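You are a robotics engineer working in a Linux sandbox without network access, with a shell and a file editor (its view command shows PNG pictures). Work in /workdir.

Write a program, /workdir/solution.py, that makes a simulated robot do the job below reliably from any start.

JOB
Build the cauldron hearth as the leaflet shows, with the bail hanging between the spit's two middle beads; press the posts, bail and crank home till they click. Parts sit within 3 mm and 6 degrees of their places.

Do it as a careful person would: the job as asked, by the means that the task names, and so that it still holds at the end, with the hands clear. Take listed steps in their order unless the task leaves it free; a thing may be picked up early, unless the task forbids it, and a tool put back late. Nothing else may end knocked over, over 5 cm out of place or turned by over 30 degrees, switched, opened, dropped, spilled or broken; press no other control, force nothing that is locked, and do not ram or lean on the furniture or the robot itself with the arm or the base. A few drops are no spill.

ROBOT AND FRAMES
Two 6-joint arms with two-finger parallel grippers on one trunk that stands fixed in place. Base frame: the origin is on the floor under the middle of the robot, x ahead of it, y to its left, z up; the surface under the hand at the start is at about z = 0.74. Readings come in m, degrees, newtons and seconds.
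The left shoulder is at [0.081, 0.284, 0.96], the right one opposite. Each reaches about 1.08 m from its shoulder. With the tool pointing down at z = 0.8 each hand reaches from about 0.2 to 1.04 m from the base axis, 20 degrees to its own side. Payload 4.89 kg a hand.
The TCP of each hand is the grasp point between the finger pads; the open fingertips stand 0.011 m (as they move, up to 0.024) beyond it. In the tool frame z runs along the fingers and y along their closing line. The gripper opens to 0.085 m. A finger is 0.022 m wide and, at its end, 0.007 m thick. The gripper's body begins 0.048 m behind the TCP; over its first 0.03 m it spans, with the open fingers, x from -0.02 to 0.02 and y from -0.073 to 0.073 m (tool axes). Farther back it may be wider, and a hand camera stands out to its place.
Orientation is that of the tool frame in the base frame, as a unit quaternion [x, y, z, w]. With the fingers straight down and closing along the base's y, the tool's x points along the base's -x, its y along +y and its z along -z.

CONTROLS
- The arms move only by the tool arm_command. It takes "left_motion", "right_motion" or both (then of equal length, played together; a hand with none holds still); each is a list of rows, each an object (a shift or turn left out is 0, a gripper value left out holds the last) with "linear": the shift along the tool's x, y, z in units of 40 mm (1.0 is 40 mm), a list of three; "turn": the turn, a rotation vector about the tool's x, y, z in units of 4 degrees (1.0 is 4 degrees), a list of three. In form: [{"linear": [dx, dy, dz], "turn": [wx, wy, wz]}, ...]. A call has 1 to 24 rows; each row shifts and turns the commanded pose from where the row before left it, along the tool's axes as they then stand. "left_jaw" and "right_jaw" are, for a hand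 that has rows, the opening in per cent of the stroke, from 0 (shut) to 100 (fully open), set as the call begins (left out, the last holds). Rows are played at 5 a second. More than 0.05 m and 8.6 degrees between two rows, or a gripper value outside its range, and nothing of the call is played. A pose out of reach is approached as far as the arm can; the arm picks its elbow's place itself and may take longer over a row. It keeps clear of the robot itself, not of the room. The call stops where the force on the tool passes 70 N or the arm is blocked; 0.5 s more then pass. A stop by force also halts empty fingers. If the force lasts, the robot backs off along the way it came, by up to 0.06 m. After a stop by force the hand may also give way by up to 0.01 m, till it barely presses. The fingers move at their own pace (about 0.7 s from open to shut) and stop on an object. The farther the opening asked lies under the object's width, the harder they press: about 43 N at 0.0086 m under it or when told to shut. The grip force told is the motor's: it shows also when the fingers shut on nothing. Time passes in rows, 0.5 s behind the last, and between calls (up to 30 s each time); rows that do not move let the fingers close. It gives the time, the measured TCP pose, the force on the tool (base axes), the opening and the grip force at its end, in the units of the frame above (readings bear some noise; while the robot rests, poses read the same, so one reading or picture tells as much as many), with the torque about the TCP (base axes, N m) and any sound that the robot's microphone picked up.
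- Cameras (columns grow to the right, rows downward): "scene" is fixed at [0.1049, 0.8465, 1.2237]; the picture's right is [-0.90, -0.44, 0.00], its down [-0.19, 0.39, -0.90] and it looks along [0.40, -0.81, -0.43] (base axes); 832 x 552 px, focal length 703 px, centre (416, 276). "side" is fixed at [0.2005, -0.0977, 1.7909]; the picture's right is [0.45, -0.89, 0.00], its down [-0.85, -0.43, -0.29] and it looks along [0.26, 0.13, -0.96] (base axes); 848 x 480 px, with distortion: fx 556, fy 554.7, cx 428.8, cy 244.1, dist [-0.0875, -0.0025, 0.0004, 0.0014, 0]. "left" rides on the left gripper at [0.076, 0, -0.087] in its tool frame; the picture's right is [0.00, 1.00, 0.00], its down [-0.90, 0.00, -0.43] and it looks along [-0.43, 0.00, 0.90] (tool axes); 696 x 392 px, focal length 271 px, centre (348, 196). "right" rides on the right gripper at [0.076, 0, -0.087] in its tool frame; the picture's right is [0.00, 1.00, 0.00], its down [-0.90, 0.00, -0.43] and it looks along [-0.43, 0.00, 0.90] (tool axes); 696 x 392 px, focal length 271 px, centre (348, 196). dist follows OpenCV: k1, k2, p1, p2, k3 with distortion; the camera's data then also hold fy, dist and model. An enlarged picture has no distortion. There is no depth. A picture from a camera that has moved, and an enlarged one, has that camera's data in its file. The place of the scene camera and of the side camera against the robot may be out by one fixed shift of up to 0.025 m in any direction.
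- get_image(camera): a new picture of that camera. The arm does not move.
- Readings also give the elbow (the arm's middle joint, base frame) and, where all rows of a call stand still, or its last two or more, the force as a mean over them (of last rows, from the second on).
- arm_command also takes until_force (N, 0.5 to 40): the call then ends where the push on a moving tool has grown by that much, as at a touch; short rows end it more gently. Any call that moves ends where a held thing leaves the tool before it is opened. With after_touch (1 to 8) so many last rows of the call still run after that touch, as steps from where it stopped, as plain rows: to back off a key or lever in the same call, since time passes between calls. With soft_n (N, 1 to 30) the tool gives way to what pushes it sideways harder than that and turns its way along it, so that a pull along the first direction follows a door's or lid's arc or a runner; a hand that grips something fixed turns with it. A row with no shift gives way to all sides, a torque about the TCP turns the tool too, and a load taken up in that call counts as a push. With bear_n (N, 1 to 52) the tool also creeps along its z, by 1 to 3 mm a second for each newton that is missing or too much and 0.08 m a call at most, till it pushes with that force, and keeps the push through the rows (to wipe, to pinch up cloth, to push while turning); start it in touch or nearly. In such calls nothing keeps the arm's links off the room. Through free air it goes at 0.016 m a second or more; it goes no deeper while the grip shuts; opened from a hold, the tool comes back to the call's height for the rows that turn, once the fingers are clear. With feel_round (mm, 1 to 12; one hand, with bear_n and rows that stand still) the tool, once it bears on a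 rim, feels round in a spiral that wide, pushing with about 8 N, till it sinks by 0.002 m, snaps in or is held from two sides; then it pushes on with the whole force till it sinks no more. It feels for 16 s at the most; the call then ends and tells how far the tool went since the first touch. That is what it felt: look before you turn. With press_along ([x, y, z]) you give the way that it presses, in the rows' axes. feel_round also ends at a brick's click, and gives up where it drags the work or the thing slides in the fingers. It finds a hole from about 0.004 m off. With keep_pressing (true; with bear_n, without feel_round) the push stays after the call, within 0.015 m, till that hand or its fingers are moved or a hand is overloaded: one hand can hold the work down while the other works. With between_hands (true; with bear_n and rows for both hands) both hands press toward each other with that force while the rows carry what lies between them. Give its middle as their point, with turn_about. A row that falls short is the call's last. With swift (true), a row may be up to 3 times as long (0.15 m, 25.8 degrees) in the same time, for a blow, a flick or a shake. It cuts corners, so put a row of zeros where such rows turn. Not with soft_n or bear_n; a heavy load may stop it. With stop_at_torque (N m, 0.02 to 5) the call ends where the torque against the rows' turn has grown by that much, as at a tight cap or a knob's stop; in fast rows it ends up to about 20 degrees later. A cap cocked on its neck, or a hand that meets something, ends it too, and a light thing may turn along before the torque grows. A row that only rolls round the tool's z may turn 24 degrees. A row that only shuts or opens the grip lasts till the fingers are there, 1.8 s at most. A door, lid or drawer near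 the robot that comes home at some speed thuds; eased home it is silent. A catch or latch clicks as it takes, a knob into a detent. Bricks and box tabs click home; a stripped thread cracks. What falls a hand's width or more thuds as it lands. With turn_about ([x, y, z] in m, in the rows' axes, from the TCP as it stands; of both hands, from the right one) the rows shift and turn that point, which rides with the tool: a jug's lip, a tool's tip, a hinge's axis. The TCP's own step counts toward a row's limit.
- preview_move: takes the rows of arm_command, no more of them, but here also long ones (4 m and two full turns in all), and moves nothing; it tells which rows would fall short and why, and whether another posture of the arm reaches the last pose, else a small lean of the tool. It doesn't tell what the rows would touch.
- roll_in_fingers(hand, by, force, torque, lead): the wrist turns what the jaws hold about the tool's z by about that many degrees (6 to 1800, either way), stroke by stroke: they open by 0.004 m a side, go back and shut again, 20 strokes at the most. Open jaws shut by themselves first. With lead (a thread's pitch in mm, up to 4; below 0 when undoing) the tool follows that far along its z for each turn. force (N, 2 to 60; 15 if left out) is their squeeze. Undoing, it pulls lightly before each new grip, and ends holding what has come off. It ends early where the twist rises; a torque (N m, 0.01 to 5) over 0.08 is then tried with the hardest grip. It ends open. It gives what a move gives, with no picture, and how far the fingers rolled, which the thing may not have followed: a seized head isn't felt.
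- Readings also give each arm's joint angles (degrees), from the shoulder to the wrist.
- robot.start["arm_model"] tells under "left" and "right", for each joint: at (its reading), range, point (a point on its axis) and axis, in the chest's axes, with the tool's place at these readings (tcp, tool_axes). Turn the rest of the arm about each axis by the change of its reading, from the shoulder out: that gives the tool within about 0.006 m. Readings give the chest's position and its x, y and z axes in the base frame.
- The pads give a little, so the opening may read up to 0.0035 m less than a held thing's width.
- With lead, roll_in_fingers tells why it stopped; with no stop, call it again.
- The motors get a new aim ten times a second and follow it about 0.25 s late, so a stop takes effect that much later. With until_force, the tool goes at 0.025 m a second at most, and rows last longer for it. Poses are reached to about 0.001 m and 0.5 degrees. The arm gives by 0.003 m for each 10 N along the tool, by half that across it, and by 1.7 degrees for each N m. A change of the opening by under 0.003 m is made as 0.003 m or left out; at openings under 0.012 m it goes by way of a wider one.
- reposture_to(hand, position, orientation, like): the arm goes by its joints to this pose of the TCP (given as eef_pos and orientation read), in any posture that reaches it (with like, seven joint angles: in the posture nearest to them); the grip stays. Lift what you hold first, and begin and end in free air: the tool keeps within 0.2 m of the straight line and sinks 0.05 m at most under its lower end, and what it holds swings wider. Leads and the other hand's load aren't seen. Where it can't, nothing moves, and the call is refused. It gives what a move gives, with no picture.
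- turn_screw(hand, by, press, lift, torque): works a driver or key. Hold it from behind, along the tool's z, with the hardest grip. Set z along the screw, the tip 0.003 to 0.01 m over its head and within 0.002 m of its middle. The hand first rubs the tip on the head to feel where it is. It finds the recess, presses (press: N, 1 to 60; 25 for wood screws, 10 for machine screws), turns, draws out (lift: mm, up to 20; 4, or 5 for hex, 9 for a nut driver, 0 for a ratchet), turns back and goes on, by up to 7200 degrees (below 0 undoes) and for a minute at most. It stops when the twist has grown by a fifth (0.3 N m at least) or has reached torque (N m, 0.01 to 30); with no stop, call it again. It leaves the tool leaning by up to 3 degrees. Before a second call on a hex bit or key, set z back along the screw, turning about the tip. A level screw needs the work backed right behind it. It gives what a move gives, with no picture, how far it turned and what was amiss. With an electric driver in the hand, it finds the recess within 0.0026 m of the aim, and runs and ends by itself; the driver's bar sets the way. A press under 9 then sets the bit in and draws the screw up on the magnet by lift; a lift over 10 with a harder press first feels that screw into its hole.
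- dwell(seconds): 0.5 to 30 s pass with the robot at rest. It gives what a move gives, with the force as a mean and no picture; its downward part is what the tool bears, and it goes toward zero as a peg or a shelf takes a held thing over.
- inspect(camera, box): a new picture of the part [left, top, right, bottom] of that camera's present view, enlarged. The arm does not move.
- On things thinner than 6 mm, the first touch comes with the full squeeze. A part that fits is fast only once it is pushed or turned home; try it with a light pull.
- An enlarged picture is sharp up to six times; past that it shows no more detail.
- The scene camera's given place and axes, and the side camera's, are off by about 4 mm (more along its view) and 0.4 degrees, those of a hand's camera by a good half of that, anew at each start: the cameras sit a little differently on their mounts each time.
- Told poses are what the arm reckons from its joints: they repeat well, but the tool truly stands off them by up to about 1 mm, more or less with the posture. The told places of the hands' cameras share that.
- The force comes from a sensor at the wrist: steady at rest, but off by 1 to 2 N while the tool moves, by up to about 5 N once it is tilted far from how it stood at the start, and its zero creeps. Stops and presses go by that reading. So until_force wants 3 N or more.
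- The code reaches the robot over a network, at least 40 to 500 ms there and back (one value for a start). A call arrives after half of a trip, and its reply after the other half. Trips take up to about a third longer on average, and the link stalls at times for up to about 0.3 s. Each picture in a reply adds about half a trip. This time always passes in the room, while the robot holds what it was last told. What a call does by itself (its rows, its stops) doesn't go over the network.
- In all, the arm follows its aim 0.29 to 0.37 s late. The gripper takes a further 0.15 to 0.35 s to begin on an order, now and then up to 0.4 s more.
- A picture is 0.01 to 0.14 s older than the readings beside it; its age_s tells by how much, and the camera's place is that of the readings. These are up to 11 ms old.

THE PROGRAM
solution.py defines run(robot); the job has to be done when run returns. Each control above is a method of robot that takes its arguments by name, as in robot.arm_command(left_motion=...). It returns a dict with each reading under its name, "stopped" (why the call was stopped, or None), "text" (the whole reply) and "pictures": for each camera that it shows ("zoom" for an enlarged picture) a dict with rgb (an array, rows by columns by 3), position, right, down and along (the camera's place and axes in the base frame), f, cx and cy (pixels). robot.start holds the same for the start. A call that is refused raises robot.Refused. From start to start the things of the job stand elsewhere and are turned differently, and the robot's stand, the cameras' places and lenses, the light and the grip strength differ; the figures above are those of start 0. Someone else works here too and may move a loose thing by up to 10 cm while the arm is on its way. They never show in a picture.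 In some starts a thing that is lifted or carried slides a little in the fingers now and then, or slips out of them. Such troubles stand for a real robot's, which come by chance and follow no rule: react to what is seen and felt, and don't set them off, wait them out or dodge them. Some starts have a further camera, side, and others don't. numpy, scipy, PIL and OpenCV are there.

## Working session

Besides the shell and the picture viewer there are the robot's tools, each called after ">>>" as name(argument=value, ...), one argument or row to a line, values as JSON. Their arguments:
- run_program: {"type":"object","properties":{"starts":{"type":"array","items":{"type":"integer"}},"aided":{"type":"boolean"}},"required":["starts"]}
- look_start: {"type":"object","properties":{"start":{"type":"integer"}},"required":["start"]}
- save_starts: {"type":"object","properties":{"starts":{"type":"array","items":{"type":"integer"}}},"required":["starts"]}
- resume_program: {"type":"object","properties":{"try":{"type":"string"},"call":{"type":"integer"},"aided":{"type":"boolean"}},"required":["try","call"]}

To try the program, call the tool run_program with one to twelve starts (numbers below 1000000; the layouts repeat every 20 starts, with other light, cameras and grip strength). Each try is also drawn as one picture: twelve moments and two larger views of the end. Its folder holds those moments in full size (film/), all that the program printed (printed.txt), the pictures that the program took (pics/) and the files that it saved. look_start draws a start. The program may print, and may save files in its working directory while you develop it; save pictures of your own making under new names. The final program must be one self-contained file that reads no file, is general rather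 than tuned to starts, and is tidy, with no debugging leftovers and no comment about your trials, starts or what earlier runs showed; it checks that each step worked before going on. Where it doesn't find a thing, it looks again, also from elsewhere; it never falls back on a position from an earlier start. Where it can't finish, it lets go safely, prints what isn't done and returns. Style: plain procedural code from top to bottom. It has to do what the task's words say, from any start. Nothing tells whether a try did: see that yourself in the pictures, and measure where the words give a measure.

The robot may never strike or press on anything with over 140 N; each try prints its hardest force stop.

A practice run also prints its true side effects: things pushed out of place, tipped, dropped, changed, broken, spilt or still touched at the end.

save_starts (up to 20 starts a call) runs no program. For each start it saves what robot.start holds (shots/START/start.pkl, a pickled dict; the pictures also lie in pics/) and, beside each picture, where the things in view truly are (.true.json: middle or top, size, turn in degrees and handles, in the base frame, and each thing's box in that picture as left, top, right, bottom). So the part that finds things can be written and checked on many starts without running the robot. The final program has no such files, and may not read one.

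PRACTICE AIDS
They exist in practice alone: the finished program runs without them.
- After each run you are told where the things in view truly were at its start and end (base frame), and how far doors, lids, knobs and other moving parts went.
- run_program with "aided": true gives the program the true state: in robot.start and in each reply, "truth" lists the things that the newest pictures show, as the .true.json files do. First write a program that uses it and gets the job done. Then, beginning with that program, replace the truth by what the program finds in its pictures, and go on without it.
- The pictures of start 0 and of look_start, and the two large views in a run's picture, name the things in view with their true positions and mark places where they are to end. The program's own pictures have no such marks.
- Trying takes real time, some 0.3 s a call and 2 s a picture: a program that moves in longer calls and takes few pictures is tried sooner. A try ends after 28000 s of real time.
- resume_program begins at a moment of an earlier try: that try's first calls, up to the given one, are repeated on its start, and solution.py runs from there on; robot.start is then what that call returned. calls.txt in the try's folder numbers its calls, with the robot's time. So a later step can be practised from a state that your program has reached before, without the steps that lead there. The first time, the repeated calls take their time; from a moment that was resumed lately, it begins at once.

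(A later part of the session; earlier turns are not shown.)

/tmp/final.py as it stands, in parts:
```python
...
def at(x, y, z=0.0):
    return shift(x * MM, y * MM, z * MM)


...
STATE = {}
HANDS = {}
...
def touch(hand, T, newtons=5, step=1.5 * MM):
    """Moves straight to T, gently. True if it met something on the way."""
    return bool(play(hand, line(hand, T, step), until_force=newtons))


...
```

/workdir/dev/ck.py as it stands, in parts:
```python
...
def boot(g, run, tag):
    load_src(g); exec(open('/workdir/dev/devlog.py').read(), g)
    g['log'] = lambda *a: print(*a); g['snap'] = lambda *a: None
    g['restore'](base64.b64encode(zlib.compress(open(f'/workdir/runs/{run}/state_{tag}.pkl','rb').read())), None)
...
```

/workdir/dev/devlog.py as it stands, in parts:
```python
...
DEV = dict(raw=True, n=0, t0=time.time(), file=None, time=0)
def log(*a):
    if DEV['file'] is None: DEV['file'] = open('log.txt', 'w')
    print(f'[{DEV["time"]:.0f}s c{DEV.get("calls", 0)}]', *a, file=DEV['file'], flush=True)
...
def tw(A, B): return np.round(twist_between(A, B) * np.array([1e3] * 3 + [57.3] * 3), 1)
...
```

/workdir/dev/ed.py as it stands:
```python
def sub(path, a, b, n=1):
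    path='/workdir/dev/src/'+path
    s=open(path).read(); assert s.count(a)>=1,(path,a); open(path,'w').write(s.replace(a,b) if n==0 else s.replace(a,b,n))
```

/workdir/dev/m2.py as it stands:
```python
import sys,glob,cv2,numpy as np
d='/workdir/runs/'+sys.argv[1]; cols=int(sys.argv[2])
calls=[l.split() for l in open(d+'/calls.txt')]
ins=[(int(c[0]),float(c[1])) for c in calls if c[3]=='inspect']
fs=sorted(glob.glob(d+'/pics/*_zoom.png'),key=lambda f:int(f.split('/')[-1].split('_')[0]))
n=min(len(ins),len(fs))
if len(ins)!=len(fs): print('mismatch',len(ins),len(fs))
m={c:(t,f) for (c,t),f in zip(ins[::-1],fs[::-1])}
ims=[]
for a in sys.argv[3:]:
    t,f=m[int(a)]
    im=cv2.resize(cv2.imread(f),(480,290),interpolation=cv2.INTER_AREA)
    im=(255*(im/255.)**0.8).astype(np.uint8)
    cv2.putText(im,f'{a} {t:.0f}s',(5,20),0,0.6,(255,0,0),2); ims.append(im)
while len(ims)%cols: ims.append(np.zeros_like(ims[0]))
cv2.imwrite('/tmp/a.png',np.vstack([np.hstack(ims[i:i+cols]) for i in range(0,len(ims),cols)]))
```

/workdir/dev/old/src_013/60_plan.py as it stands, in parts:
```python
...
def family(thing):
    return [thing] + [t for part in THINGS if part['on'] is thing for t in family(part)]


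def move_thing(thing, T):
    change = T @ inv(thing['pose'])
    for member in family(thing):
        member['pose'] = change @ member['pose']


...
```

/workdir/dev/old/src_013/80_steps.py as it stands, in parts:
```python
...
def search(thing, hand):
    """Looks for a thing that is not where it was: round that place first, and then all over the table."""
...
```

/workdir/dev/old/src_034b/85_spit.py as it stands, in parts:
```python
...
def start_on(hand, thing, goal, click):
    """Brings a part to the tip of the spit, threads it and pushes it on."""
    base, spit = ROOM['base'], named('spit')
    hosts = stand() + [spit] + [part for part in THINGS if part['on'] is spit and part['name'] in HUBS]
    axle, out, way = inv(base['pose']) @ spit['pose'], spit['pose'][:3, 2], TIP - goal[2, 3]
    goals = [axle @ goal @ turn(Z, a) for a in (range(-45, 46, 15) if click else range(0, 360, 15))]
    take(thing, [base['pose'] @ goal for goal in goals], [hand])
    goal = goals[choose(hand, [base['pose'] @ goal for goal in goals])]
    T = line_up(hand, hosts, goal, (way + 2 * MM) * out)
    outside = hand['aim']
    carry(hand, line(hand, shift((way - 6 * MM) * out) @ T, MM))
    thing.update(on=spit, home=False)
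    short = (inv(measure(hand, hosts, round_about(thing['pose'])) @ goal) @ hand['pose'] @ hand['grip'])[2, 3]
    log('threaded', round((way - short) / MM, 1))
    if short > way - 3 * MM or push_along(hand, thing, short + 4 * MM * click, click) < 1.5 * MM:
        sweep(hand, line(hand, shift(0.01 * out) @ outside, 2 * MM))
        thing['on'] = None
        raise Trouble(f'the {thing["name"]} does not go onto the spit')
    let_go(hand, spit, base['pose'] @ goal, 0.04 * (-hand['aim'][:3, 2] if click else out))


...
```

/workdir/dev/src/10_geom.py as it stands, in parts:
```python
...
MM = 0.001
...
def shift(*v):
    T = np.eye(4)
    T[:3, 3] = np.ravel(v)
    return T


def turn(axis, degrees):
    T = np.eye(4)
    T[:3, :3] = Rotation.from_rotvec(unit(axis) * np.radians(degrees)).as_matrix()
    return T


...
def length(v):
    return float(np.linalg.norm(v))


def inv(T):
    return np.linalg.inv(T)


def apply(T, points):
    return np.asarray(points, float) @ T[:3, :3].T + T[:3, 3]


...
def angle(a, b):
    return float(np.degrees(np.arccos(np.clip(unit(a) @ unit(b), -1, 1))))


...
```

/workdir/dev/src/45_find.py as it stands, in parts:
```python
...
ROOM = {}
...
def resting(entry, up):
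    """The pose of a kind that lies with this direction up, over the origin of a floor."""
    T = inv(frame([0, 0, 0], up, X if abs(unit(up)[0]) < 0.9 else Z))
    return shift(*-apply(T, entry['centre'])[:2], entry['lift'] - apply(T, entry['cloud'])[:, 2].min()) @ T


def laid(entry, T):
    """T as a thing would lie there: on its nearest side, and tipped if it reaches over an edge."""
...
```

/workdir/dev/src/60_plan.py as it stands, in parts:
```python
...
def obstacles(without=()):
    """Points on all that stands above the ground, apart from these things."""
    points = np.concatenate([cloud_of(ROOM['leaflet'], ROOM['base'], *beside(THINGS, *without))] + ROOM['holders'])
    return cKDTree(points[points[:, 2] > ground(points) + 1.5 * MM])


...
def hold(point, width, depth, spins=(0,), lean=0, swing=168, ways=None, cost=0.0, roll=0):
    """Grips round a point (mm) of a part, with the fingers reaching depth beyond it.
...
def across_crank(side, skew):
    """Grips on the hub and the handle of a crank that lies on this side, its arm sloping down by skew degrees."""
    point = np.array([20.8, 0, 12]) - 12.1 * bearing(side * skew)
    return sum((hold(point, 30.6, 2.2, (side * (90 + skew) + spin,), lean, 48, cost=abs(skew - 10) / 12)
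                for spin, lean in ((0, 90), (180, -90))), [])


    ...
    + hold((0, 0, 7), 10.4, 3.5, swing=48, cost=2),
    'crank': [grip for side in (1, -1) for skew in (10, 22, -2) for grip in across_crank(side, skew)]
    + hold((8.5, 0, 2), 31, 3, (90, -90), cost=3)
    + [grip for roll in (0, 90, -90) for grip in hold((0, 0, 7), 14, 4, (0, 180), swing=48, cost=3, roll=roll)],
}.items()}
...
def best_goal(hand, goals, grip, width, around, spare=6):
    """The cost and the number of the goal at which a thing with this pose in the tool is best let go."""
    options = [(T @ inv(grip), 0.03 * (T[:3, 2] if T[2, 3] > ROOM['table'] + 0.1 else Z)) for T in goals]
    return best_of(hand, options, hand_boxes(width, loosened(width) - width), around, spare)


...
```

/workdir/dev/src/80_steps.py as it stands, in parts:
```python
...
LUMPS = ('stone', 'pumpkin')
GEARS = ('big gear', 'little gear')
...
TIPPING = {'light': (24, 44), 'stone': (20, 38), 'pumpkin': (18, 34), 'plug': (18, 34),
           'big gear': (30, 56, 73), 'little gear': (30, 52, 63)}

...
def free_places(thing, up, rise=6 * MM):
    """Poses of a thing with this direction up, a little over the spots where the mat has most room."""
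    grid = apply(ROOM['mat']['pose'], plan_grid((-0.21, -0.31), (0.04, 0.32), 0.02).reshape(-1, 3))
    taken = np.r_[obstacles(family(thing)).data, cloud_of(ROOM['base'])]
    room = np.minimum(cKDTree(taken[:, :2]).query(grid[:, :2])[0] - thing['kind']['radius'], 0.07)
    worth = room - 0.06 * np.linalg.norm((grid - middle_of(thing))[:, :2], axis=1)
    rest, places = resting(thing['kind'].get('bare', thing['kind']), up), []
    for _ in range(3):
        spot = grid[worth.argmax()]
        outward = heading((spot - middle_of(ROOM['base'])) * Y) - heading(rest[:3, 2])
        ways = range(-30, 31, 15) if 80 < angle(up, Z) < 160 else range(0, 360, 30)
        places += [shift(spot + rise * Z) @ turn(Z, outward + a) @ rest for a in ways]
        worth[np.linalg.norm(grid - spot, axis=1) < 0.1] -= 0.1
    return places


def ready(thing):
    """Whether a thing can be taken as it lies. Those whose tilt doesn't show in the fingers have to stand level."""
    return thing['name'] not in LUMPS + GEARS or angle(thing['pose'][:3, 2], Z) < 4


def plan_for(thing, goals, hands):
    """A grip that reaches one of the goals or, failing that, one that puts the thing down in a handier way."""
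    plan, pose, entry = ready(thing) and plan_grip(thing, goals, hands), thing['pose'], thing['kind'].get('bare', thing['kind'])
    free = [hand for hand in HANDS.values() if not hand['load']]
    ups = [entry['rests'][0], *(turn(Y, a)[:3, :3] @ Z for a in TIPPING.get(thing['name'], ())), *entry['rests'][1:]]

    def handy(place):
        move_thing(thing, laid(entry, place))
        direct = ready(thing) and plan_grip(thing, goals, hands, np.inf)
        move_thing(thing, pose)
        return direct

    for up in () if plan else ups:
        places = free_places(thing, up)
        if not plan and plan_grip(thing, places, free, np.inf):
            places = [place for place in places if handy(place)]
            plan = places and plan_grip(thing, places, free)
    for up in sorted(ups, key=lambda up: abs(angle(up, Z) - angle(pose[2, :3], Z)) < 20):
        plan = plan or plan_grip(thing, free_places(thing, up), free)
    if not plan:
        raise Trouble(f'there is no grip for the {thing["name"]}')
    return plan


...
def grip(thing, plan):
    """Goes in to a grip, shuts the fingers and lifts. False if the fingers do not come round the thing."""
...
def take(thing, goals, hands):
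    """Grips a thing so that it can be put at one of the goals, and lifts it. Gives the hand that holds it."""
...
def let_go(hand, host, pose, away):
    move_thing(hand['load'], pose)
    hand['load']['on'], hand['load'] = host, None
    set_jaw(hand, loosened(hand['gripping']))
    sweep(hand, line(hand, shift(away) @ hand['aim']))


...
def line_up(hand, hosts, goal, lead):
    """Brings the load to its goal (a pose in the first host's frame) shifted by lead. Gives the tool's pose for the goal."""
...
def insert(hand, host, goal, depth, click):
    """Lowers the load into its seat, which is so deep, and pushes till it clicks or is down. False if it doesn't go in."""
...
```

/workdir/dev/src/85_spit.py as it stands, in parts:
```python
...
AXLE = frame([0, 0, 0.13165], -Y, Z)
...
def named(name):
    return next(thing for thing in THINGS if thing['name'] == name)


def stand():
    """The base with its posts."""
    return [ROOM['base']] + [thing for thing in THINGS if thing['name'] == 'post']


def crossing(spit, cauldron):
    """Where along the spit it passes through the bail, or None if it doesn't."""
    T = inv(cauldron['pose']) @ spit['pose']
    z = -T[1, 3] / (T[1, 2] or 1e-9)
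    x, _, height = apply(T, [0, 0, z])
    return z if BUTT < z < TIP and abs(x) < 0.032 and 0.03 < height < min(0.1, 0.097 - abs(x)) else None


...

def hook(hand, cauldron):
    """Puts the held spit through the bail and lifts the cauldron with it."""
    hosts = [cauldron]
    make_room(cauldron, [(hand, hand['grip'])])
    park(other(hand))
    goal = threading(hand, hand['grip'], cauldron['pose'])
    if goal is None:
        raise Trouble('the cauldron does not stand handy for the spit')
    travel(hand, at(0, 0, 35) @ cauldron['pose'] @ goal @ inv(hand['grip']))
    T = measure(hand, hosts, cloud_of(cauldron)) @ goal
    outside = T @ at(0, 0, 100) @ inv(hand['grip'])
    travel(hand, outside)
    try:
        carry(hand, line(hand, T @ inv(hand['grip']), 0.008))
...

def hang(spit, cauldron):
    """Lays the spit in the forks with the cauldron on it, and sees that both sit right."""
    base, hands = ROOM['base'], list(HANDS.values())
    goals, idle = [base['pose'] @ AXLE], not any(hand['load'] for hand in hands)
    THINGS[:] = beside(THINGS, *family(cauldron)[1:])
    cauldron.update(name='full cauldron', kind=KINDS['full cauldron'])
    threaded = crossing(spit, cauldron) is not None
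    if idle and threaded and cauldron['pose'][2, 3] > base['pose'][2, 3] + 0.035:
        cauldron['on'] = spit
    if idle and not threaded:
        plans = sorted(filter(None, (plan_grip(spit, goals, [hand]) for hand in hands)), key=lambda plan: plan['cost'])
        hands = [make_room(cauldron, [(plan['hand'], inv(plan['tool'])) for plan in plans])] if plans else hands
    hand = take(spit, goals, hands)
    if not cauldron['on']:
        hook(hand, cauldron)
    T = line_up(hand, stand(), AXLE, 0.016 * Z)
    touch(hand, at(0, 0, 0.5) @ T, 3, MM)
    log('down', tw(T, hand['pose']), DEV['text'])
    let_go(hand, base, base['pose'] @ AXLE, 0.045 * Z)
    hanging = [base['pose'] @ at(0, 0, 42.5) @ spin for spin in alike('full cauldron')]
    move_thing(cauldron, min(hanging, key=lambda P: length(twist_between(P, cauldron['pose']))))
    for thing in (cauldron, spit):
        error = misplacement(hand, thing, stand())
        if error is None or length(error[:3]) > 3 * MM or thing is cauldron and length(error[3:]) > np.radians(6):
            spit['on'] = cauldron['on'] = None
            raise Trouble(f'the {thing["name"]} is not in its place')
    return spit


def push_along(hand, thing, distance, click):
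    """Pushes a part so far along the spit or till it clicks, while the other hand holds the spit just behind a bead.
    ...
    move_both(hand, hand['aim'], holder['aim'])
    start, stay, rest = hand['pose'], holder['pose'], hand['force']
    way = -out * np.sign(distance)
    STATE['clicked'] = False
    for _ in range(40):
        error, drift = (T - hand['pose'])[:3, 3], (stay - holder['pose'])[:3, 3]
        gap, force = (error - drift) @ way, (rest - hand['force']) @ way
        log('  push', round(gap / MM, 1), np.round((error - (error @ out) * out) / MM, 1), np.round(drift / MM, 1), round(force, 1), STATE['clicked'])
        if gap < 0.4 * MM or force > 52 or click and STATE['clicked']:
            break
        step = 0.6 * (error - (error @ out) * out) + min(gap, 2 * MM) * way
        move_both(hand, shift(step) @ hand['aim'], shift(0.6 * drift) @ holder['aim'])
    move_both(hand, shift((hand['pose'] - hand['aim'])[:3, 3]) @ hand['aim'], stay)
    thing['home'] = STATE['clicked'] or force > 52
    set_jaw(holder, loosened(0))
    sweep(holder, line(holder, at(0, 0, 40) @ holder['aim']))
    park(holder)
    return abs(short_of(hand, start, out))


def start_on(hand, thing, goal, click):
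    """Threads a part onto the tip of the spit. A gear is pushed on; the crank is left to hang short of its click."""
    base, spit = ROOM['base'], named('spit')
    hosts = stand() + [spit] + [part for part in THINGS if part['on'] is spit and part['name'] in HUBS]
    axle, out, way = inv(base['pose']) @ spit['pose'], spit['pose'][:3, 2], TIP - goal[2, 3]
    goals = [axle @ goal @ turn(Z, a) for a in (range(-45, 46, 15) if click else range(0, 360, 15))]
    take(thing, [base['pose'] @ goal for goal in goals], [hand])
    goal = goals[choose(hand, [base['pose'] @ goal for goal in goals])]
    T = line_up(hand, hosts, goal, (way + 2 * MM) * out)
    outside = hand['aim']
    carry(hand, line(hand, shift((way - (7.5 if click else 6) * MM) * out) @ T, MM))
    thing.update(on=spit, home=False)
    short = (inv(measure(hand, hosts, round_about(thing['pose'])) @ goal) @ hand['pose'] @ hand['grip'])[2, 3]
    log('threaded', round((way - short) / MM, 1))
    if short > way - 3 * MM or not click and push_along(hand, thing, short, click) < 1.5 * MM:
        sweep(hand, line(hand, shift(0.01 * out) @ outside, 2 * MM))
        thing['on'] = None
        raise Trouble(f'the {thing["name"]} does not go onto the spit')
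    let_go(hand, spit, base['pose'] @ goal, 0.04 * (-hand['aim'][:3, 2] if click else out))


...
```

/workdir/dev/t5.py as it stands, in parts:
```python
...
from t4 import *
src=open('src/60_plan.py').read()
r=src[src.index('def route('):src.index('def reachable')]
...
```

```bash
cd /workdir/dev; python3 m2.py 038_start140 4 407 508 580 586 && cp /tmp/a.png /tmp/a1.png; python3 m2.py 038_start142 4 462 663 917 1078 && cp /tmp/a.png /tmp/a2.png; python3 m2.py 038_start143 4 435 614 758 916 && cp /tmp/a.png /tmp/a3.png; python3 -c "
import cv2,numpy as np
cv2.imwrite('/tmp/a.png',cv2.resize(np.vstack([cv2.imread(f'/tmp/a{i}.png') for i in (1,2,3)]),None,fx=0.75,fy=0.75,interpolation=cv2.INTER_AREA))"
for x in "140 407 424" "140 508 524" "142 462 478" "142 663 677" "142 917 931" "142 1078 1099" "143 435 452" "143 614 628" "143 758 774" "141 466 481"; do set -- $x; echo -n "$1: "; awk -v a=$2 -v b=$3 '$1>=a&&$1<=b {printf "%.1f ", $2-p; } {p=$2}' ../runs/038_start$1/calls.txt; echo; done
```

```text
140: 0.4 3.8 1.7 2.6 1.7 1.7 1.7 2.5 2.1 1.3 1.5 1.3 1.7 2.5 4.5 1.7 1.6 2.5 
140: 0.5 2.6 1.6 1.7 2.7 1.7 1.7 1.9 2.5 3.6 1.2 1.7 1.3 1.7 2.5 5.5 2.7 
142: 0.2 3.5 2.3 1.4 1.3 1.6 2.1 3.4 0.9 1.4 0.9 1.4 2.1 5.0 1.4 1.3 2.2 
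142: 0.1 2.3 2.3 1.3 1.4 1.3 2.2 3.2 1.0 1.2 0.9 1.4 2.2 5.2 2.1 
142: 0.2 2.2 2.4 1.3 1.4 1.5 2.2 5.3 1.0 1.1 0.9 1.4 2.1 5.4 2.2 
142: 0.1 2.0 1.4 1.4 2.3 1.4 1.3 1.8 1.3 1.4 2.1 3.4 1.0 1.3 1.0 1.3 2.4 5.2 1.4 1.3 1.4 2.1 
143: 0.4 3.9 2.5 1.5 1.5 1.7 2.3 1.5 1.1 1.7 1.1 1.5 2.6 4.8 1.5 1.6 1.5 2.3 
143: 0.4 2.4 2.6 1.6 1.8 1.6 2.3 5.1 1.2 1.6 1.2 1.5 2.6 3.9 2.4 
143: 0.4 2.8 1.6 1.5 2.5 1.6 1.5 1.6 2.3 4.2 1.2 1.6 1.1 1.5 2.4 3.8 2.4 
141: 0.2 2.1 2.4 1.4 1.4 1.3 2.3 3.1 1.0 1.4 1.0 1.3 2.2 4.9 2.1 0.2 
```

View /tmp/a.png

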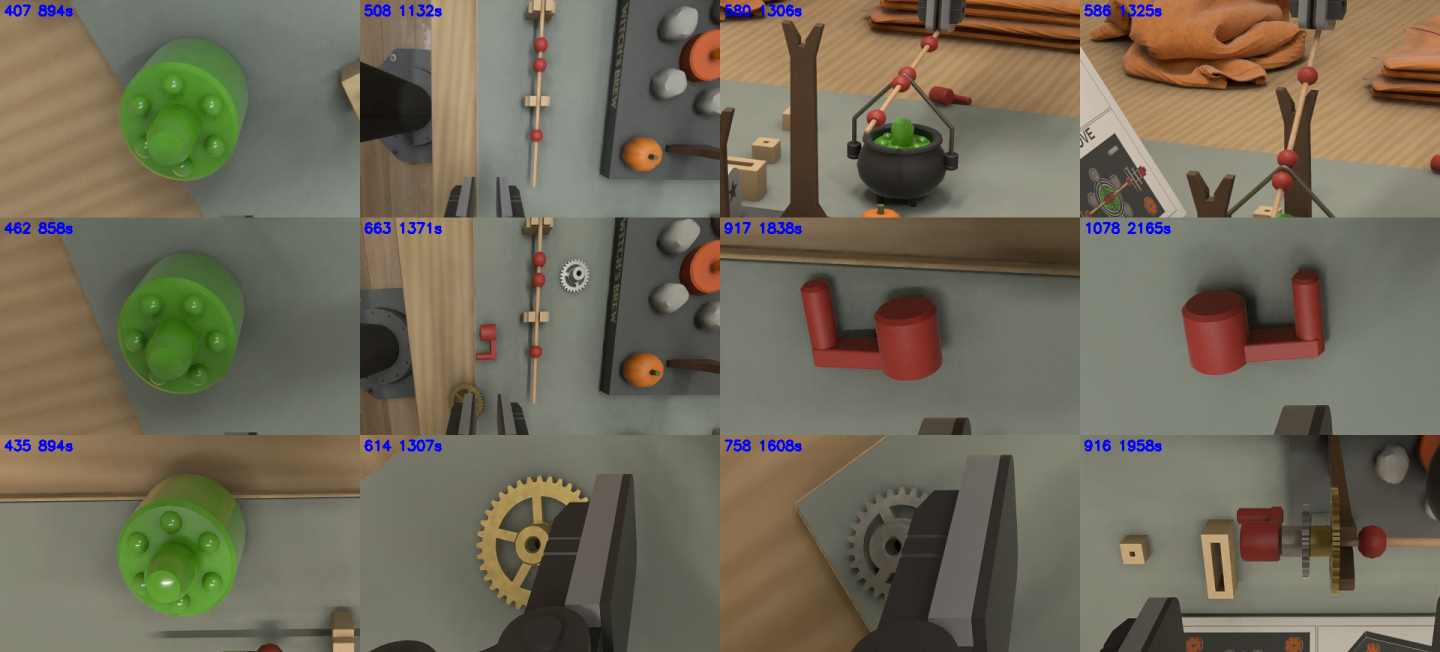

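```bash
cd /workdir/dev; for x in "135 690 718" "136 670 696" "137 670 699" "142 985 1014"; do set -- $x; echo -n "$1: "; awk -v a=$2 -v b=$3 '$1>=a&&$1<=b&&$4=="inspect" {printf "%s ", $1}' ../runs/038_start$1/calls.txt; echo; done
```

```text
135: 698 699 701 702 707 708 713 714 715 716 718 
136: 679 680 682 683 686 687 691 692 693 694 696 
137: 678 679 681 682 687 688 694 695 696 697 699 
142: 995 996 998 999 1004 1005 1009 1010 1011 1012 1014 
```

```bash
cd /workdir/dev; python3 m2.py 038_start135 4 702 707 708 716 && cp /tmp/a.png /tmp/a1.png; python3 m2.py 038_start136 4 683 686 687 694 && cp /tmp/a.png /tmp/a2.png; python3 m2.py 038_start137 4 682 687 688 697 && cp /tmp/a.png /tmp/a3.png;  python3 m2.py 038_start142 4 999 1004 1005 1012 && cp /tmp/a.png /tmp/a4.png; python3 -c "
import cv2,numpy as np
cv2.imwrite('/tmp/a.png',cv2.resize(np.vstack([cv2.imread(f'/tmp/a{i}.png') for i in (1,2,3,4)]),None,fx=0.8,fy=0.8,interpolation=cv2.INTER_AREA))"
```

```text
(no output)
```

View /tmp/a.png

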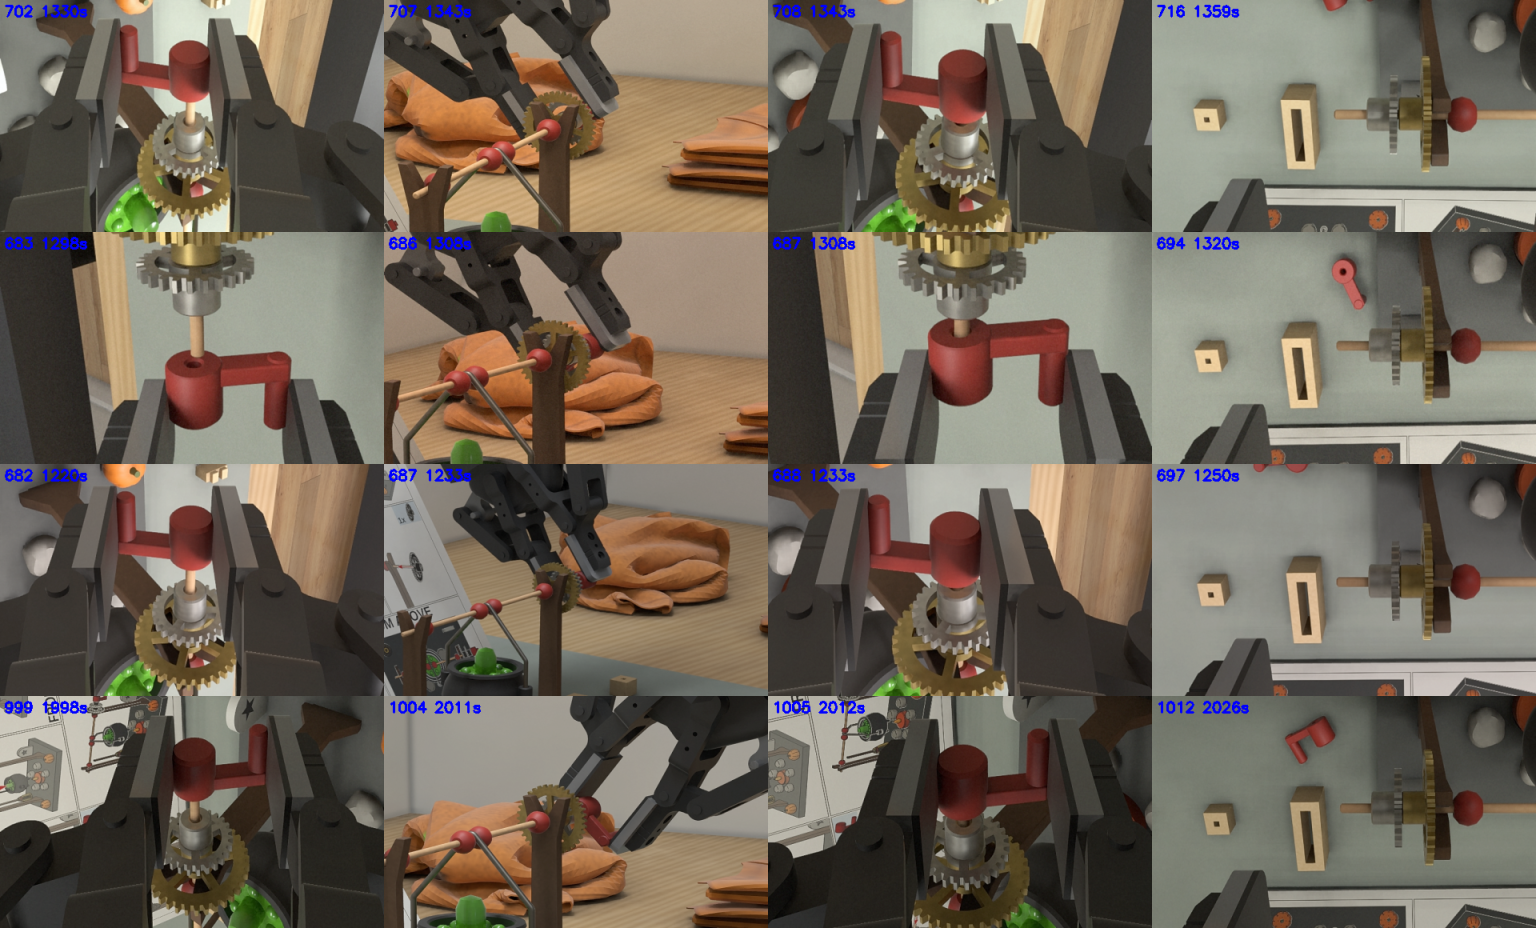

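```bash
cd /workdir/dev; for x in "135 835 1009" "136 725 850" "137 730 824" "142 1195 1340"; do set -- $x; echo -n "$1: "; awk -v a=$2 -v b=$3 '$1>=a&&$1<=b&&$4=="inspect" {printf "%s ", $1}' ../runs/038_start$1/calls.txt; echo; done
```

```text
135: 835 837 844 846 848 850 852 854 857 859 861 863 865 867 871 873 891 893 895 897 899 901 904 906 908 910 912 914 920 922 936 938 954 955 957 958 961 962 966 967 968 969 971 981 983 985 987 989 991 994 996 998 1000 1002 1004 
136: 726 728 734 736 750 752 767 769 783 785 797 799 811 813 828 830 850 
137: 730 732 734 741 743 745 747 749 751 754 756 758 760 762 764 768 770 779 781 791 792 794 795 800 801 808 809 810 811 813 
142: 1196 1198 1200 1207 1209 1228 1230 1245 1247 1264 1266 1282 1284 1296 1298 1313 1315 1340 
```

```bash
cd /workdir/dev; python3 m2.py 038_start135 4 871 873 920 936 && cp /tmp/a.png /tmp/a1.png; python3 m2.py 038_start136 4 734 750 767 783 && cp /tmp/a.png /tmp/a2.png; python3 m2.py 038_start142 4 1207 1228 1245 1264 && cp /tmp/a.png /tmp/a4.png; python3 -c "
import cv2,numpy as np
cv2.imwrite('/tmp/a.png',cv2.resize(np.vstack([cv2.imread(f'/tmp/a{i}.png') for i in (1,2,4)]),None,fx=0.7,fy=0.7,interpolation=cv2.INTER_AREA))"; awk '$1>=734&&$1<=770 {printf "%s%s%.1f ", $1, substr($4,1,1), $2-p} {p=$2}' ../runs/038_start136/calls.txt; ls ../runs/038_start136/film
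```

```text
734i0.1 735a1.7 736i0.1 737a2.3 738a2.4 739a1.3 740a1.4 741a1.6 742a2.2 743a3.1 744a2.8 745a1.3 746a1.8 747a32.4 748a1.4 749a1.4 750i0.1 751a1.6 752i0.1 753a2.1 754a2.4 755a1.3 756a1.4 757a1.4 758a2.2 759a2.3 760a2.7 761a1.4 762a1.8 763a31.3 764a1.4 765a1.4 766a1.3 767i0.1 768a1.7 769i0.1 770a13.0 00_0s.png
01_62s.png
02_198s.png
03_315s.png
04_495s.png
05_941s.png
06_1162s.png
07_1606s.png
08_2005s.png
09_2471s.png
10_3393s.png
11_3675s.png
```

View /tmp/a.png

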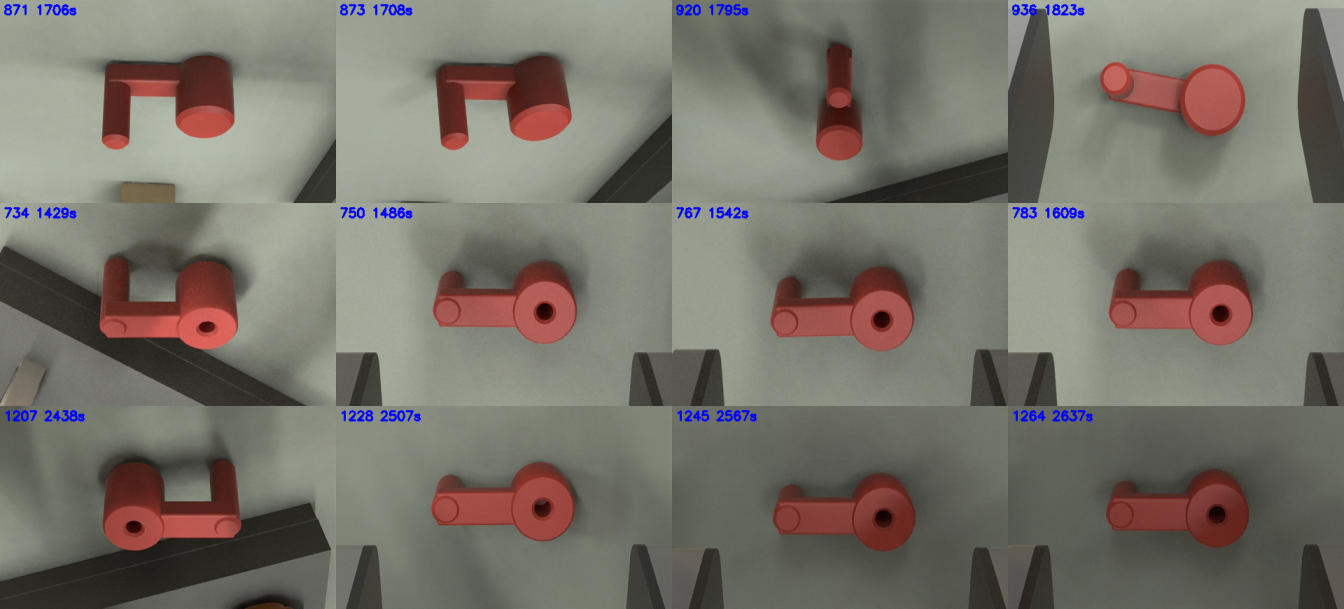

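```bash
cd /workdir/dev; cat ck.py; grep -n "def resting" -A12 src/*.py; grep -n "def laid" -A14 src/*.py; grep -n "def ways_round" -A8 src/*.py; ls ../runs/034_start1*/state_s17.pkl | wc -l; ls ../runs/*/state_s17.pkl | wc -l
```

```text
import sys, zlib, base64; sys.path.insert(0,'/workdir/dev')
from util import *
def boot(g, run, tag):
    load_src(g); exec(open('/workdir/dev/devlog.py').read(), g)
    g['log'] = lambda *a: print(*a); g['snap'] = lambda *a: None
    g['restore'](base64.b64encode(zlib.compress(open(f'/workdir/runs/{run}/state_{tag}.pkl','rb').read())), None)
def scans(g, run, upto, n):
    fs=sorted(glob.glob(f'/workdir/runs/{run}/pics/*_zoom.json'), key=lambda f:int(os.path.basename(f).split('_')[0])); out=[]
    for f in fs[::-1]:
        if int(os.path.basename(f).split('_')[0])>upto: continue
        p=json.load(open(f))
        if p['position'][2]>1.15 and p['position'][0]>0.2 and p['f']<520:
            p['rgb']=cv2.imread(f[:-4]+'png')[...,::-1].copy(); out.append(g['as_view'](p,g['CAMERAS']['left' if p['position'][1]>0 else 'right']))
            if len(out)==n: break
    return out[::-1]
def show(g, views, items, path='/tmp/a.png', size=130, zoom=3):
    rows=[]
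    for entry,T in items:
        ims=[]; c=g['apply'](T,entry['middle'])
        for v in (g['best_views'](c,views)*4)[:4]:
            u=g['project'](v,c)[0]; M=np.array([[zoom,0,size*zoom/2-zoom*u[0]+(zoom-1)/2*0],[0,zoom,size*zoom/2-zoom*u[1]]],float)
            im=cv2.warpAffine(v['rgb'][...,::-1].copy(),M,(int(size*zoom),int(size*zoom)),flags=cv2.INTER_CUBIC)
            for a,b in g['project'](v,g['apply'](T,g['outline'](v,entry['form'],T,count=60)[0]))[0]@M[:,:2].T+M[:,2]: cv2.circle(im,(int(a),int(b)),1,(255,0,0),-1)
            ims.append(im)
        rows.append(np.hstack(ims))
    cv2.imwrite(path,np.vstack(rows))
src/45_find.py:63:def resting(entry, up):
src/45_find.py-64-    """The pose of a kind that lies with this direction up, over the origin of a floor."""
src/45_find.py-65-    T = inv(frame([0, 0, 0], up, X if abs(unit(up)[0]) < 0.9 else Z))
src/45_find.py-66-    return shift(*-apply(T, entry['centre'])[:2], entry['lift'] - apply(T, entry['cloud'])[:, 2].min()) @ T
src/45_find.py-67-
src/45_find.py-68-
src/45_find.py-69-def laid(entry, T):
src/45_find.py-70-    """T as a thing would lie there: on its nearest side, and tipped if it reaches over an edge."""
src/45_find.py-71-    ups = list(unit(entry['rests']))
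src/45_find.py-72-    if entry['symmetry'] not in (1, 2):
src/45_find.py-73-        ups = [turn(Z, heading(T[2, :3]))[:3, :3] @ up for up in ups]
src/45_find.py-74-    elif entry['symmetry'] == 2:
src/45_find.py-75-        ups += [up * [-1, -1, 1] for up in ups]
src/45_find.py:69:def laid(entry, T):
src/45_find.py-70-    """T as a thing would lie there: on its nearest side, and tipped if it reaches over an edge."""
src/45_find.py-71-    ups = list(unit(entry['rests']))
src/45_find.py-72-    if entry['symmetry'] not in (1, 2):
src/45_find.py-73-        ups = [turn(Z, heading(T[2, :3]))[:3, :3] @ up for up in ups]
src/45_find.py-74-    elif entry['symmetry'] == 2:
src/45_find.py-75-        ups += [up * [-1, -1, 1] for up in ups]
src/45_find.py-76-    centre = apply(T, entry['centre'])
src/45_find.py-77-
src/45_find.py-78-    def set_down(pose, tip):
src/45_find.py-79-        pose = shift(centre) @ tip @ shift(-apply(pose, entry['centre'])) @ pose
src/45_find.py-80-        points = apply(pose, entry['cloud'])
src/45_find.py-81-        return shift(0, 0, entry['lift'] + (ground(points) - points[:, 2]).max()) @ pose
src/45_find.py-82-
src/45_find.py-83-    def height(pose):
src/45_find.py:97:def ways_round(entry, up, step):
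src/45_find.py-98-    """The turns about the vertical that look different for a kind that lies with this direction up."""
src/45_find.py-99-    full = 360 if angle(up, Z) % 180 > 1 else 360 / entry['symmetry'] if entry['symmetry'] else 1
src/45_find.py-100-    return [turn(Z, degrees) for degrees in np.arange(0, full, step)]
src/45_find.py-101-
src/45_find.py-102-
src/45_find.py-103-def plan_grid(low, high, cell):
src/45_find.py-104-    return np.stack(np.meshgrid(*[np.arange(a, b, cell) for a, b in zip(low, high)], [0.0], indexing='ij'), -1)[:, :, 0]
src/45_find.py-105-
11
37
```

```bash
cd /workdir/runs; python3 - <<'E'
import glob,re
for f in sorted(glob.glob('0[23]*/log.txt')):
    L=open(f).read().split('\n'); rows=[]
    for i,l in enumerate(L):
        if '] grip spit' in l:
            cost=re.search(r'cost ([\d.]+) tilt (\d+)',l); z=re.search(r'tilt \d+ \[(.*?)\]',l).group(1).split()[2]
            sq=next((m.split()[4] for m in L[i+1:i+4] if '] closed' in m),'?')
            rot=[]
            for m in L[i+1:]:
                if 'measure_ spit' in m:
                    v=[float(x) for x in re.search(r'part \[(.*?)\]',m).group(1).split()]; rot.append(round((v[3]**2+v[4]**2)**.5,1))
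                if 'TROUBLE' in m or '] down' in m or '] grip ' in m: break
            rows.append((cost.group(1),cost.group(2),z,sq,rot))
    for r in rows:
        if float(r[0])>2.2 or f.startswith('034'): print(f[:12],*r)
E
```

```text
030_start23/ 3.0 15 0.773 36.2 []
030_start23/ 4.04 0 0.772 35.3 []
030_start25/ 9.33 3 0.766 28.5 []
030_start25/ 4.22 0 0.766 29.1 []
030_start27/ 3.13 15 0.773 32.9 []
031_start29/ 7.73 10 0.773 33.9 [0.1]
031_start31/ 3.67 0 0.773 38.8 [0.4, 0.4, 0.1]
031_start32/ 3.78 0 0.772 35.6 [5.3, 7.7]
031_start32/ 3.75 0 0.772 35.2 [1.4, 0.2, 0.6]
031_start37/ 9.01 2 0.772 33.7 []
031_start37/ 8.17 0 0.771 33.9 []
034_start120 1.54 15 0.778 39.3 [1.2, 0.3, 0.3, 0.9, 0.3]
034_start121 1.45 15 0.778 33.2 [0.4, 2.1, 1.0, 0.9, 0.4]
034_start122 1.56 15 0.778 31.8 [0.7, 4.2, 0.1, 0.2, 0.2]
034_start123 1.29 15 0.778 27.4 [0.3, 0.7, 0.1, 0.4, 1.1]
034_start124 1.34 15 0.778 33.7 [1.5, 0.4, 0.1, 0.8, 0.3]
034_start125 1.38 15 0.778 34.7 [0.4, 0.5, 0.7, 0.3, 0.1]
034_start126 1.2 15 0.777 31.2 [0.5, 0.8, 1.8, 0.4, 0.5]
034_start127 1.45 0 0.778 36.5 [0.6, 1.5, 3.0, 0.3, 0.4]
034_start128 1.41 15 0.778 31.4 [0.6, 0.6, 0.1, 0.3, 0.4]
034_start129 1.34 21 0.778 35.8 [0.5, 0.2, 0.9, 2.6, 0.9]
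034_start130 1.25 15 0.778 39.5 [2.3, 1.6, 1.2, 0.5, 2.1]
```

```bash
cd /workdir/dev; python3 - <<'E'
from ed import sub
sub('85_spit.py', '''    """Threads a part onto the tip of the spit. A gear is pushed on; the crank is left to hang short of its click."""''', '''    """Brings a part to the tip of the spit, threads it and pushes it on."""''')
sub('85_spit.py', '''(way - (7.5 if click else 6) * MM)''', '''(way - 6 * MM)''')
sub('85_spit.py', '''not click and push_along(hand, thing, short, click) < 1.5 * MM:''', '''push_along(hand, thing, short + 4 * MM * click, click) < 1.5 * MM:''')
sub('85_spit.py', '''        if gap < 0.4 * MM or force > 52 or click and STATE['clicked']:
            break
        step = 0.6 * (error - (error @ out) * out) + min(gap, 2 * MM) * way
''', '''        aside = error - (error @ out) * out
        if gap < 0.4 * MM or force > 52 or length(aside) > 2.4 * MM or click and STATE['clicked']:
            break
        step = 0.6 * aside + min(gap, 2 * MM) * way
''')
sub('85_spit.py', '''def hang(spit, cauldron):''', '''def lay_in_forks(hand):
    base = ROOM['base']
    T = line_up(hand, stand(), AXLE, 0.016 * Z)
    touch(hand, at(0, 0, 0.5) @ T, 3, MM)
    log('down', tw(T, hand['pose']), DEV['text'])
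    let_go(hand, base, base['pose'] @ AXLE, 0.045 * Z)


def hang(spit, cauldron):''')
sub('85_spit.py', '''    threaded = crossing(spit, cauldron) is not None
    if idle and threaded and cauldron['pose'][2, 3] > base['pose'][2, 3] + 0.035:
        cauldron['on'] = spit
    if idle and not threaded:
''', '''    if idle and crossing(spit, cauldron) is not None and cauldron['pose'][2, 3] > base['pose'][2, 3] + 0.035:
        cauldron['on'] = spit
    elif idle:
        if 'holder' not in spit['kind'] and not spit['on']:
            # Off the mat only the fingertips get it, and they do not bear the cauldron. The forks allow a deeper grip.
            lay_in_forks(take(spit, goals, hands))
''')
sub('85_spit.py', '''        hook(hand, cauldron)
    T = line_up(hand, stand(), AXLE, 0.016 * Z)
    touch(hand, at(0, 0, 0.5) @ T, 3, MM)
    log('down', tw(T, hand['pose']), DEV['text'])
    let_go(hand, base, base['pose'] @ AXLE, 0.045 * Z)
''', '''        hook(hand, cauldron)
    lay_in_forks(hand)
''')
sub('80_steps.py', '''           'big gear': (30, 56, 73), 'little gear': (30, 52, 63)}''', '''           'big gear': (30, 56, 73), 'little gear': (30, 52, 63), 'crank': (22, -22, 10, -10)}''')
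sub('80_steps.py', '''turn(Y, a)[:3, :3] @ Z for a in TIPPING''', '''turn(X, a)[:3, :3] @ Z for a in TIPPING''')
sub('80_steps.py', '''    """Whether a thing can be taken as it lies. Those whose tilt doesn't show in the fingers have to stand level."""
    return thing['name'] not in LUMPS + GEARS or''', '''    """Whether a thing can be taken as it lies. Lumps, and what is held by its hub, have to stand level."""
    return thing['name'] not in LUMPS + GEARS + ('crank',) or''')
sub('60_plan.py', '''    'crank': [grip for side in (1, -1) for skew in (10, 22, -2) for grip in across_crank(side, skew)]
    + hold((8.5, 0, 2), 31, 3, (90, -90), cost=3)
    + [grip for roll in (0, 90, -90) for grip in hold((0, 0, 7), 14, 4, (0, 180), swing=48, cost=3, roll=roll)],''',
'''    'crank': hold((0, 0, 2), 14, 0, (180,), ways=[(36, 0, 11, 0), (46, 0, 11, 1)])
    + [grip for side in (1, -1) for skew in (10, 22, -2) for grip in across_crank(side, skew)]
    + hold((8.5, 0, 2), 31, 3, (90, -90), cost=9)
    + [grip for roll in (0, 90, -90) for grip in hold((0, 0, 7), 14, 4, (0, 180), swing=48, cost=4, roll=roll)],''')
sub('60_plan.py', "cost=abs(skew - 10) / 12)", "cost=6 + abs(skew - 10) / 12)")
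E
cat > t27.py <<'E'
import sys,time; sys.path.insert(0,'/workdir/dev')
from ck import *
def trial(run, case):
    g={}; boot(g,run,'s17'); globals().update({k:v for k,v in g.items() if not k.startswith('__')})
    crank=named('crank'); spit=named('spit'); base=ROOM['base']; hand=HANDS['right']
    if case:
        k,h,dx,dy=case
        c=apply(base['pose'],[dx*MM,dy*MM,0])*[1,1,0]
        move_thing(crank,laid(crank['kind'],shift(c)@turn(Z,h)@resting(crank['kind'],crank['kind']['rests'][k])))
    goal=at(0,0,98)@turn(Z,180)
    goals=[spit['pose']@goal@turn(Z,a) for a in range(-45,46,15)]
    out=[]; t=time.time()
    for it in range(5):
        try: plan=plan_for(crank,goals,[hand])
        except g['Trouble'] as e: out.append('NONE'); break
        k=best_goal(plan['hand'],plan['goals'],inv(plan['tool']),plan['width'],obstacles(family(crank)),3)[1]
        P=plan['goals'][k]; T=P@plan['tool']
        out.append(f"{plan['hand']['name'][0]} w{plan['width']/MM:.0f} c{plan['cost']:.1f} pick{angle(plan['pose'][:3,2],-Z):.0f} put{angle(T[:3,2],-Z):.0f} "+('DIRECT roll%d'%(k*15-45) if plan['goals'] is goals else f"tilt{angle(P[:3,2],Z):.0f}"))
        if plan['goals'] is goals: break
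        move_thing(crank,laid(crank['kind'],P))
    print(run,case,f'{time.time()-t:.0f}s',' | '.join(out),flush=True)
if __name__=='__main__':
    if sys.argv[1]=='a':
        for r in sorted(glob.glob('/workdir/runs/034*/state_s17.pkl')): trial(r.split('/')[-2],None)
    else:
        for r,case in [('034_start121',(3,0,-30,-125)),('034_start124',(3,70,-40,-130)),('034_start127',(3,160,-90,-150)),('034_start122',(3,250,-20,-122)),('034_start121',(2,20,-30,-125)),('034_start124',(2,110,-40,-130)),('034_start127',(2,200,-90,-150)),('034_start122',(2,290,-20,-122)),('034_start123',(0,290,-20,-122)),('034_start125',(1,30,-30,-122))]: trial(r,case)
E
export OMP_NUM_THREADS=1 OPENBLAS_NUM_THREADS=1; (timeout 550 python3 t27.py a > /tmp/ta.txt 2>&1 &  timeout 550 python3 t27.py b > /tmp/tb.txt 2>&1; wait); cat /tmp/ta.txt /tmp/tb.txt | cut -c1-220
```

```text
034_start120 None 9s r w14 c5.0 pick3 put13 tilt90 | r w31 c10.4 pick12 put56 tilt22 | r w14 c5.0 pick36 put54 DIRECT roll0
034_start121 None 6s r w31 c12.2 pick12 put56 tilt22 | r w14 c5.0 pick36 put54 DIRECT roll0
034_start122 None 4s r w31 c8.5 pick24 put44 tilt22 | r w14 c10.4 pick24 put66 DIRECT roll0
034_start123 None 5s r w31 c11.2 pick24 put44 tilt22 | r w14 c5.1 pick36 put54 DIRECT roll0
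034_start124 None 5s r w31 c10.4 pick24 put44 tilt22 | r w31 c12.6 pick54 put48 DIRECT roll45
034_start125 None 5s r w31 c10.9 pick12 put56 tilt22 | r w14 c4.9 pick36 put54 DIRECT roll0
034_start126 None 4s r w31 c10.2 pick12 put56 tilt22 | r w14 c4.7 pick36 put54 DIRECT roll0
034_start127 None 5s r w31 c10.3 pick12 put56 tilt22 | r w14 c4.8 pick36 put54 DIRECT roll0
034_start128 None 4s r w31 c10.4 pick12 put56 tilt22 | r w14 c5.0 pick36 put54 DIRECT roll0
034_start129 None 5s r w31 c11.0 pick12 put56 tilt22 | r w14 c4.8 pick36 put54 DIRECT roll0
034_start130 None 5s r w31 c10.3 pick12 put56 tilt22 | r w31 c12.7 pick54 put49 DIRECT roll45
034_start121 (3, 0, -30, -125) 37s r w31 c11.9 pick16 put16 tilt169 | r w31 c11.2 pick16 put16 tilt169 | r w31 c11.2 pick16 put16 tilt169 | r w31 c11.2 pick16 put16 tilt169 | r w31 c11.2 pick16 put16 tilt169
034_start124 (3, 70, -40, -130) 29s r w31 c13.6 pick26 put26 tilt169 | r w31 c11.1 pick14 put16 tilt169 | r w31 c11.2 pick16 put16 tilt169 | r w31 c11.2 pick16 put16 tilt169 | r w31 c11.2 pick16 put16 tilt169
034_start127 (3, 160, -90, -150) 24s r w31 c11.5 pick16 put16 tilt169 | r w31 c12.1 pick16 put16 tilt169 | r w31 c11.2 pick16 put16 tilt169 | r w31 c11.2 pick16 put16 tilt169 | r w31 c11.2 pick16 put16 tilt169
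034_start122 (3, 250, -20, -122) 12s NONE
034_start121 (2, 20, -30, -125) 0s r w14 c12.0 pick36 put54 DIRECT roll0
034_start124 (2, 110, -40, -130) 0s r w14 c5.0 pick36 put54 DIRECT roll0
034_start127 (2, 200, -90, -150) 0s r w31 c12.4 pick54 put49 DIRECT roll45
034_start122 (2, 290, -20, -122) 47s NONE
034_start123 (0, 290, -20, -122) 22s NONE
034_start125 (1, 30, -30, -122) 25s r w14 c9.6 pick14 put13 tilt90 | r w31 c10.8 pick15 put56 tilt22 | r w31 c12.6 pick54 put49 DIRECT roll-45
```

```bash
cd /workdir/dev; python3 - <<'E'
from ed import sub
sub('80_steps.py', '''if 80 < angle(up, Z) < 160 else range(0, 360, 30)''', '''if 80 < angle(up, Z) < 160 and thing['name'] != 'crank' else range(0, 360, 30)''')
sub('85_spit.py', '''for a in (range(-45, 46, 15) if click else range(0, 360, 15))]''', '''for a in ([0] if click else range(0, 360, 15))]''')
E
sed -i 's/for a in range(-45,46,15)\]/for a in [0]]/; s/(k\*15-45)/k/' t27.py
export OMP_NUM_THREADS=1 OPENBLAS_NUM_THREADS=1; (timeout 550 python3 t27.py a > /tmp/ta.txt 2>&1 &  timeout 550 python3 t27.py b > /tmp/tb.txt 2>&1; wait); cat /tmp/ta.txt /tmp/tb.txt | cut -c5-220
```

```text
start120 None 9s r w14 c5.0 pick3 put13 tilt90 | r w31 c10.4 pick12 put56 tilt22 | r w14 c5.0 pick36 put54 DIRECT roll0
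start121 None 5s r w31 c12.2 pick12 put56 tilt22 | r w14 c5.0 pick36 put54 DIRECT roll0
start122 None 4s r w31 c8.5 pick24 put44 tilt22 | r w14 c10.4 pick24 put66 DIRECT roll0
start123 None 4s r w31 c11.2 pick24 put44 tilt22 | r w14 c5.1 pick36 put54 DIRECT roll0
start124 None 4s r w31 c10.4 pick24 put44 tilt22 | r w14 c6.0 pick36 put54 DIRECT roll0
start125 None 4s r w31 c10.9 pick12 put56 tilt22 | r w14 c4.9 pick36 put54 DIRECT roll0
start126 None 4s r w31 c10.2 pick12 put56 tilt22 | r w14 c4.7 pick36 put54 DIRECT roll0
start127 None 5s r w31 c10.3 pick12 put56 tilt22 | r w14 c4.8 pick36 put54 DIRECT roll0
start128 None 4s r w31 c10.4 pick12 put56 tilt22 | r w14 c5.0 pick36 put54 DIRECT roll0
start129 None 4s r w31 c11.0 pick12 put56 tilt22 | r w14 c4.8 pick36 put54 DIRECT roll0
start130 None 4s r w31 c10.4 pick12 put56 tilt22 | r w14 c5.1 pick36 put54 DIRECT roll0
start121 (3, 0, -30, -125) 40s r w31 c11.9 pick16 put16 tilt169 | r w31 c11.2 pick16 put16 tilt169 | r w31 c11.2 pick16 put16 tilt169 | r w31 c11.2 pick16 put16 tilt169 | r w31 c11.2 pick16 put16 tilt169
start124 (3, 70, -40, -130) 31s r w31 c13.6 pick26 put26 tilt169 | r w31 c11.1 pick14 put16 tilt169 | r w31 c11.2 pick16 put16 tilt169 | r w31 c11.2 pick16 put16 tilt169 | r w31 c11.2 pick16 put16 tilt169
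start127 (3, 160, -90, -150) 25s r w31 c11.5 pick16 put16 tilt169 | r w31 c12.1 pick16 put16 tilt169 | r w31 c11.2 pick16 put16 tilt169 | r w31 c11.2 pick16 put16 tilt169 | r w31 c11.2 pick16 put16 tilt169
start122 (3, 250, -20, -122) 11s NONE
start121 (2, 20, -30, -125) 0s r w14 c12.0 pick36 put54 DIRECT roll0
start124 (2, 110, -40, -130) 0s r w14 c5.0 pick36 put54 DIRECT roll0
start127 (2, 200, -90, -150) 4s r w14 c4.5 pick0 put22 tilt22 | r w14 c4.7 pick36 put54 DIRECT roll0
start122 (2, 290, -20, -122) 43s NONE
start123 (0, 290, -20, -122) 22s NONE
start125 (1, 30, -30, -122) 23s r w14 c8.8 pick14 put13 tilt90 | r w31 c10.4 pick12 put56 tilt22 | r w14 c5.1 pick36 put54 DIRECT roll0
```

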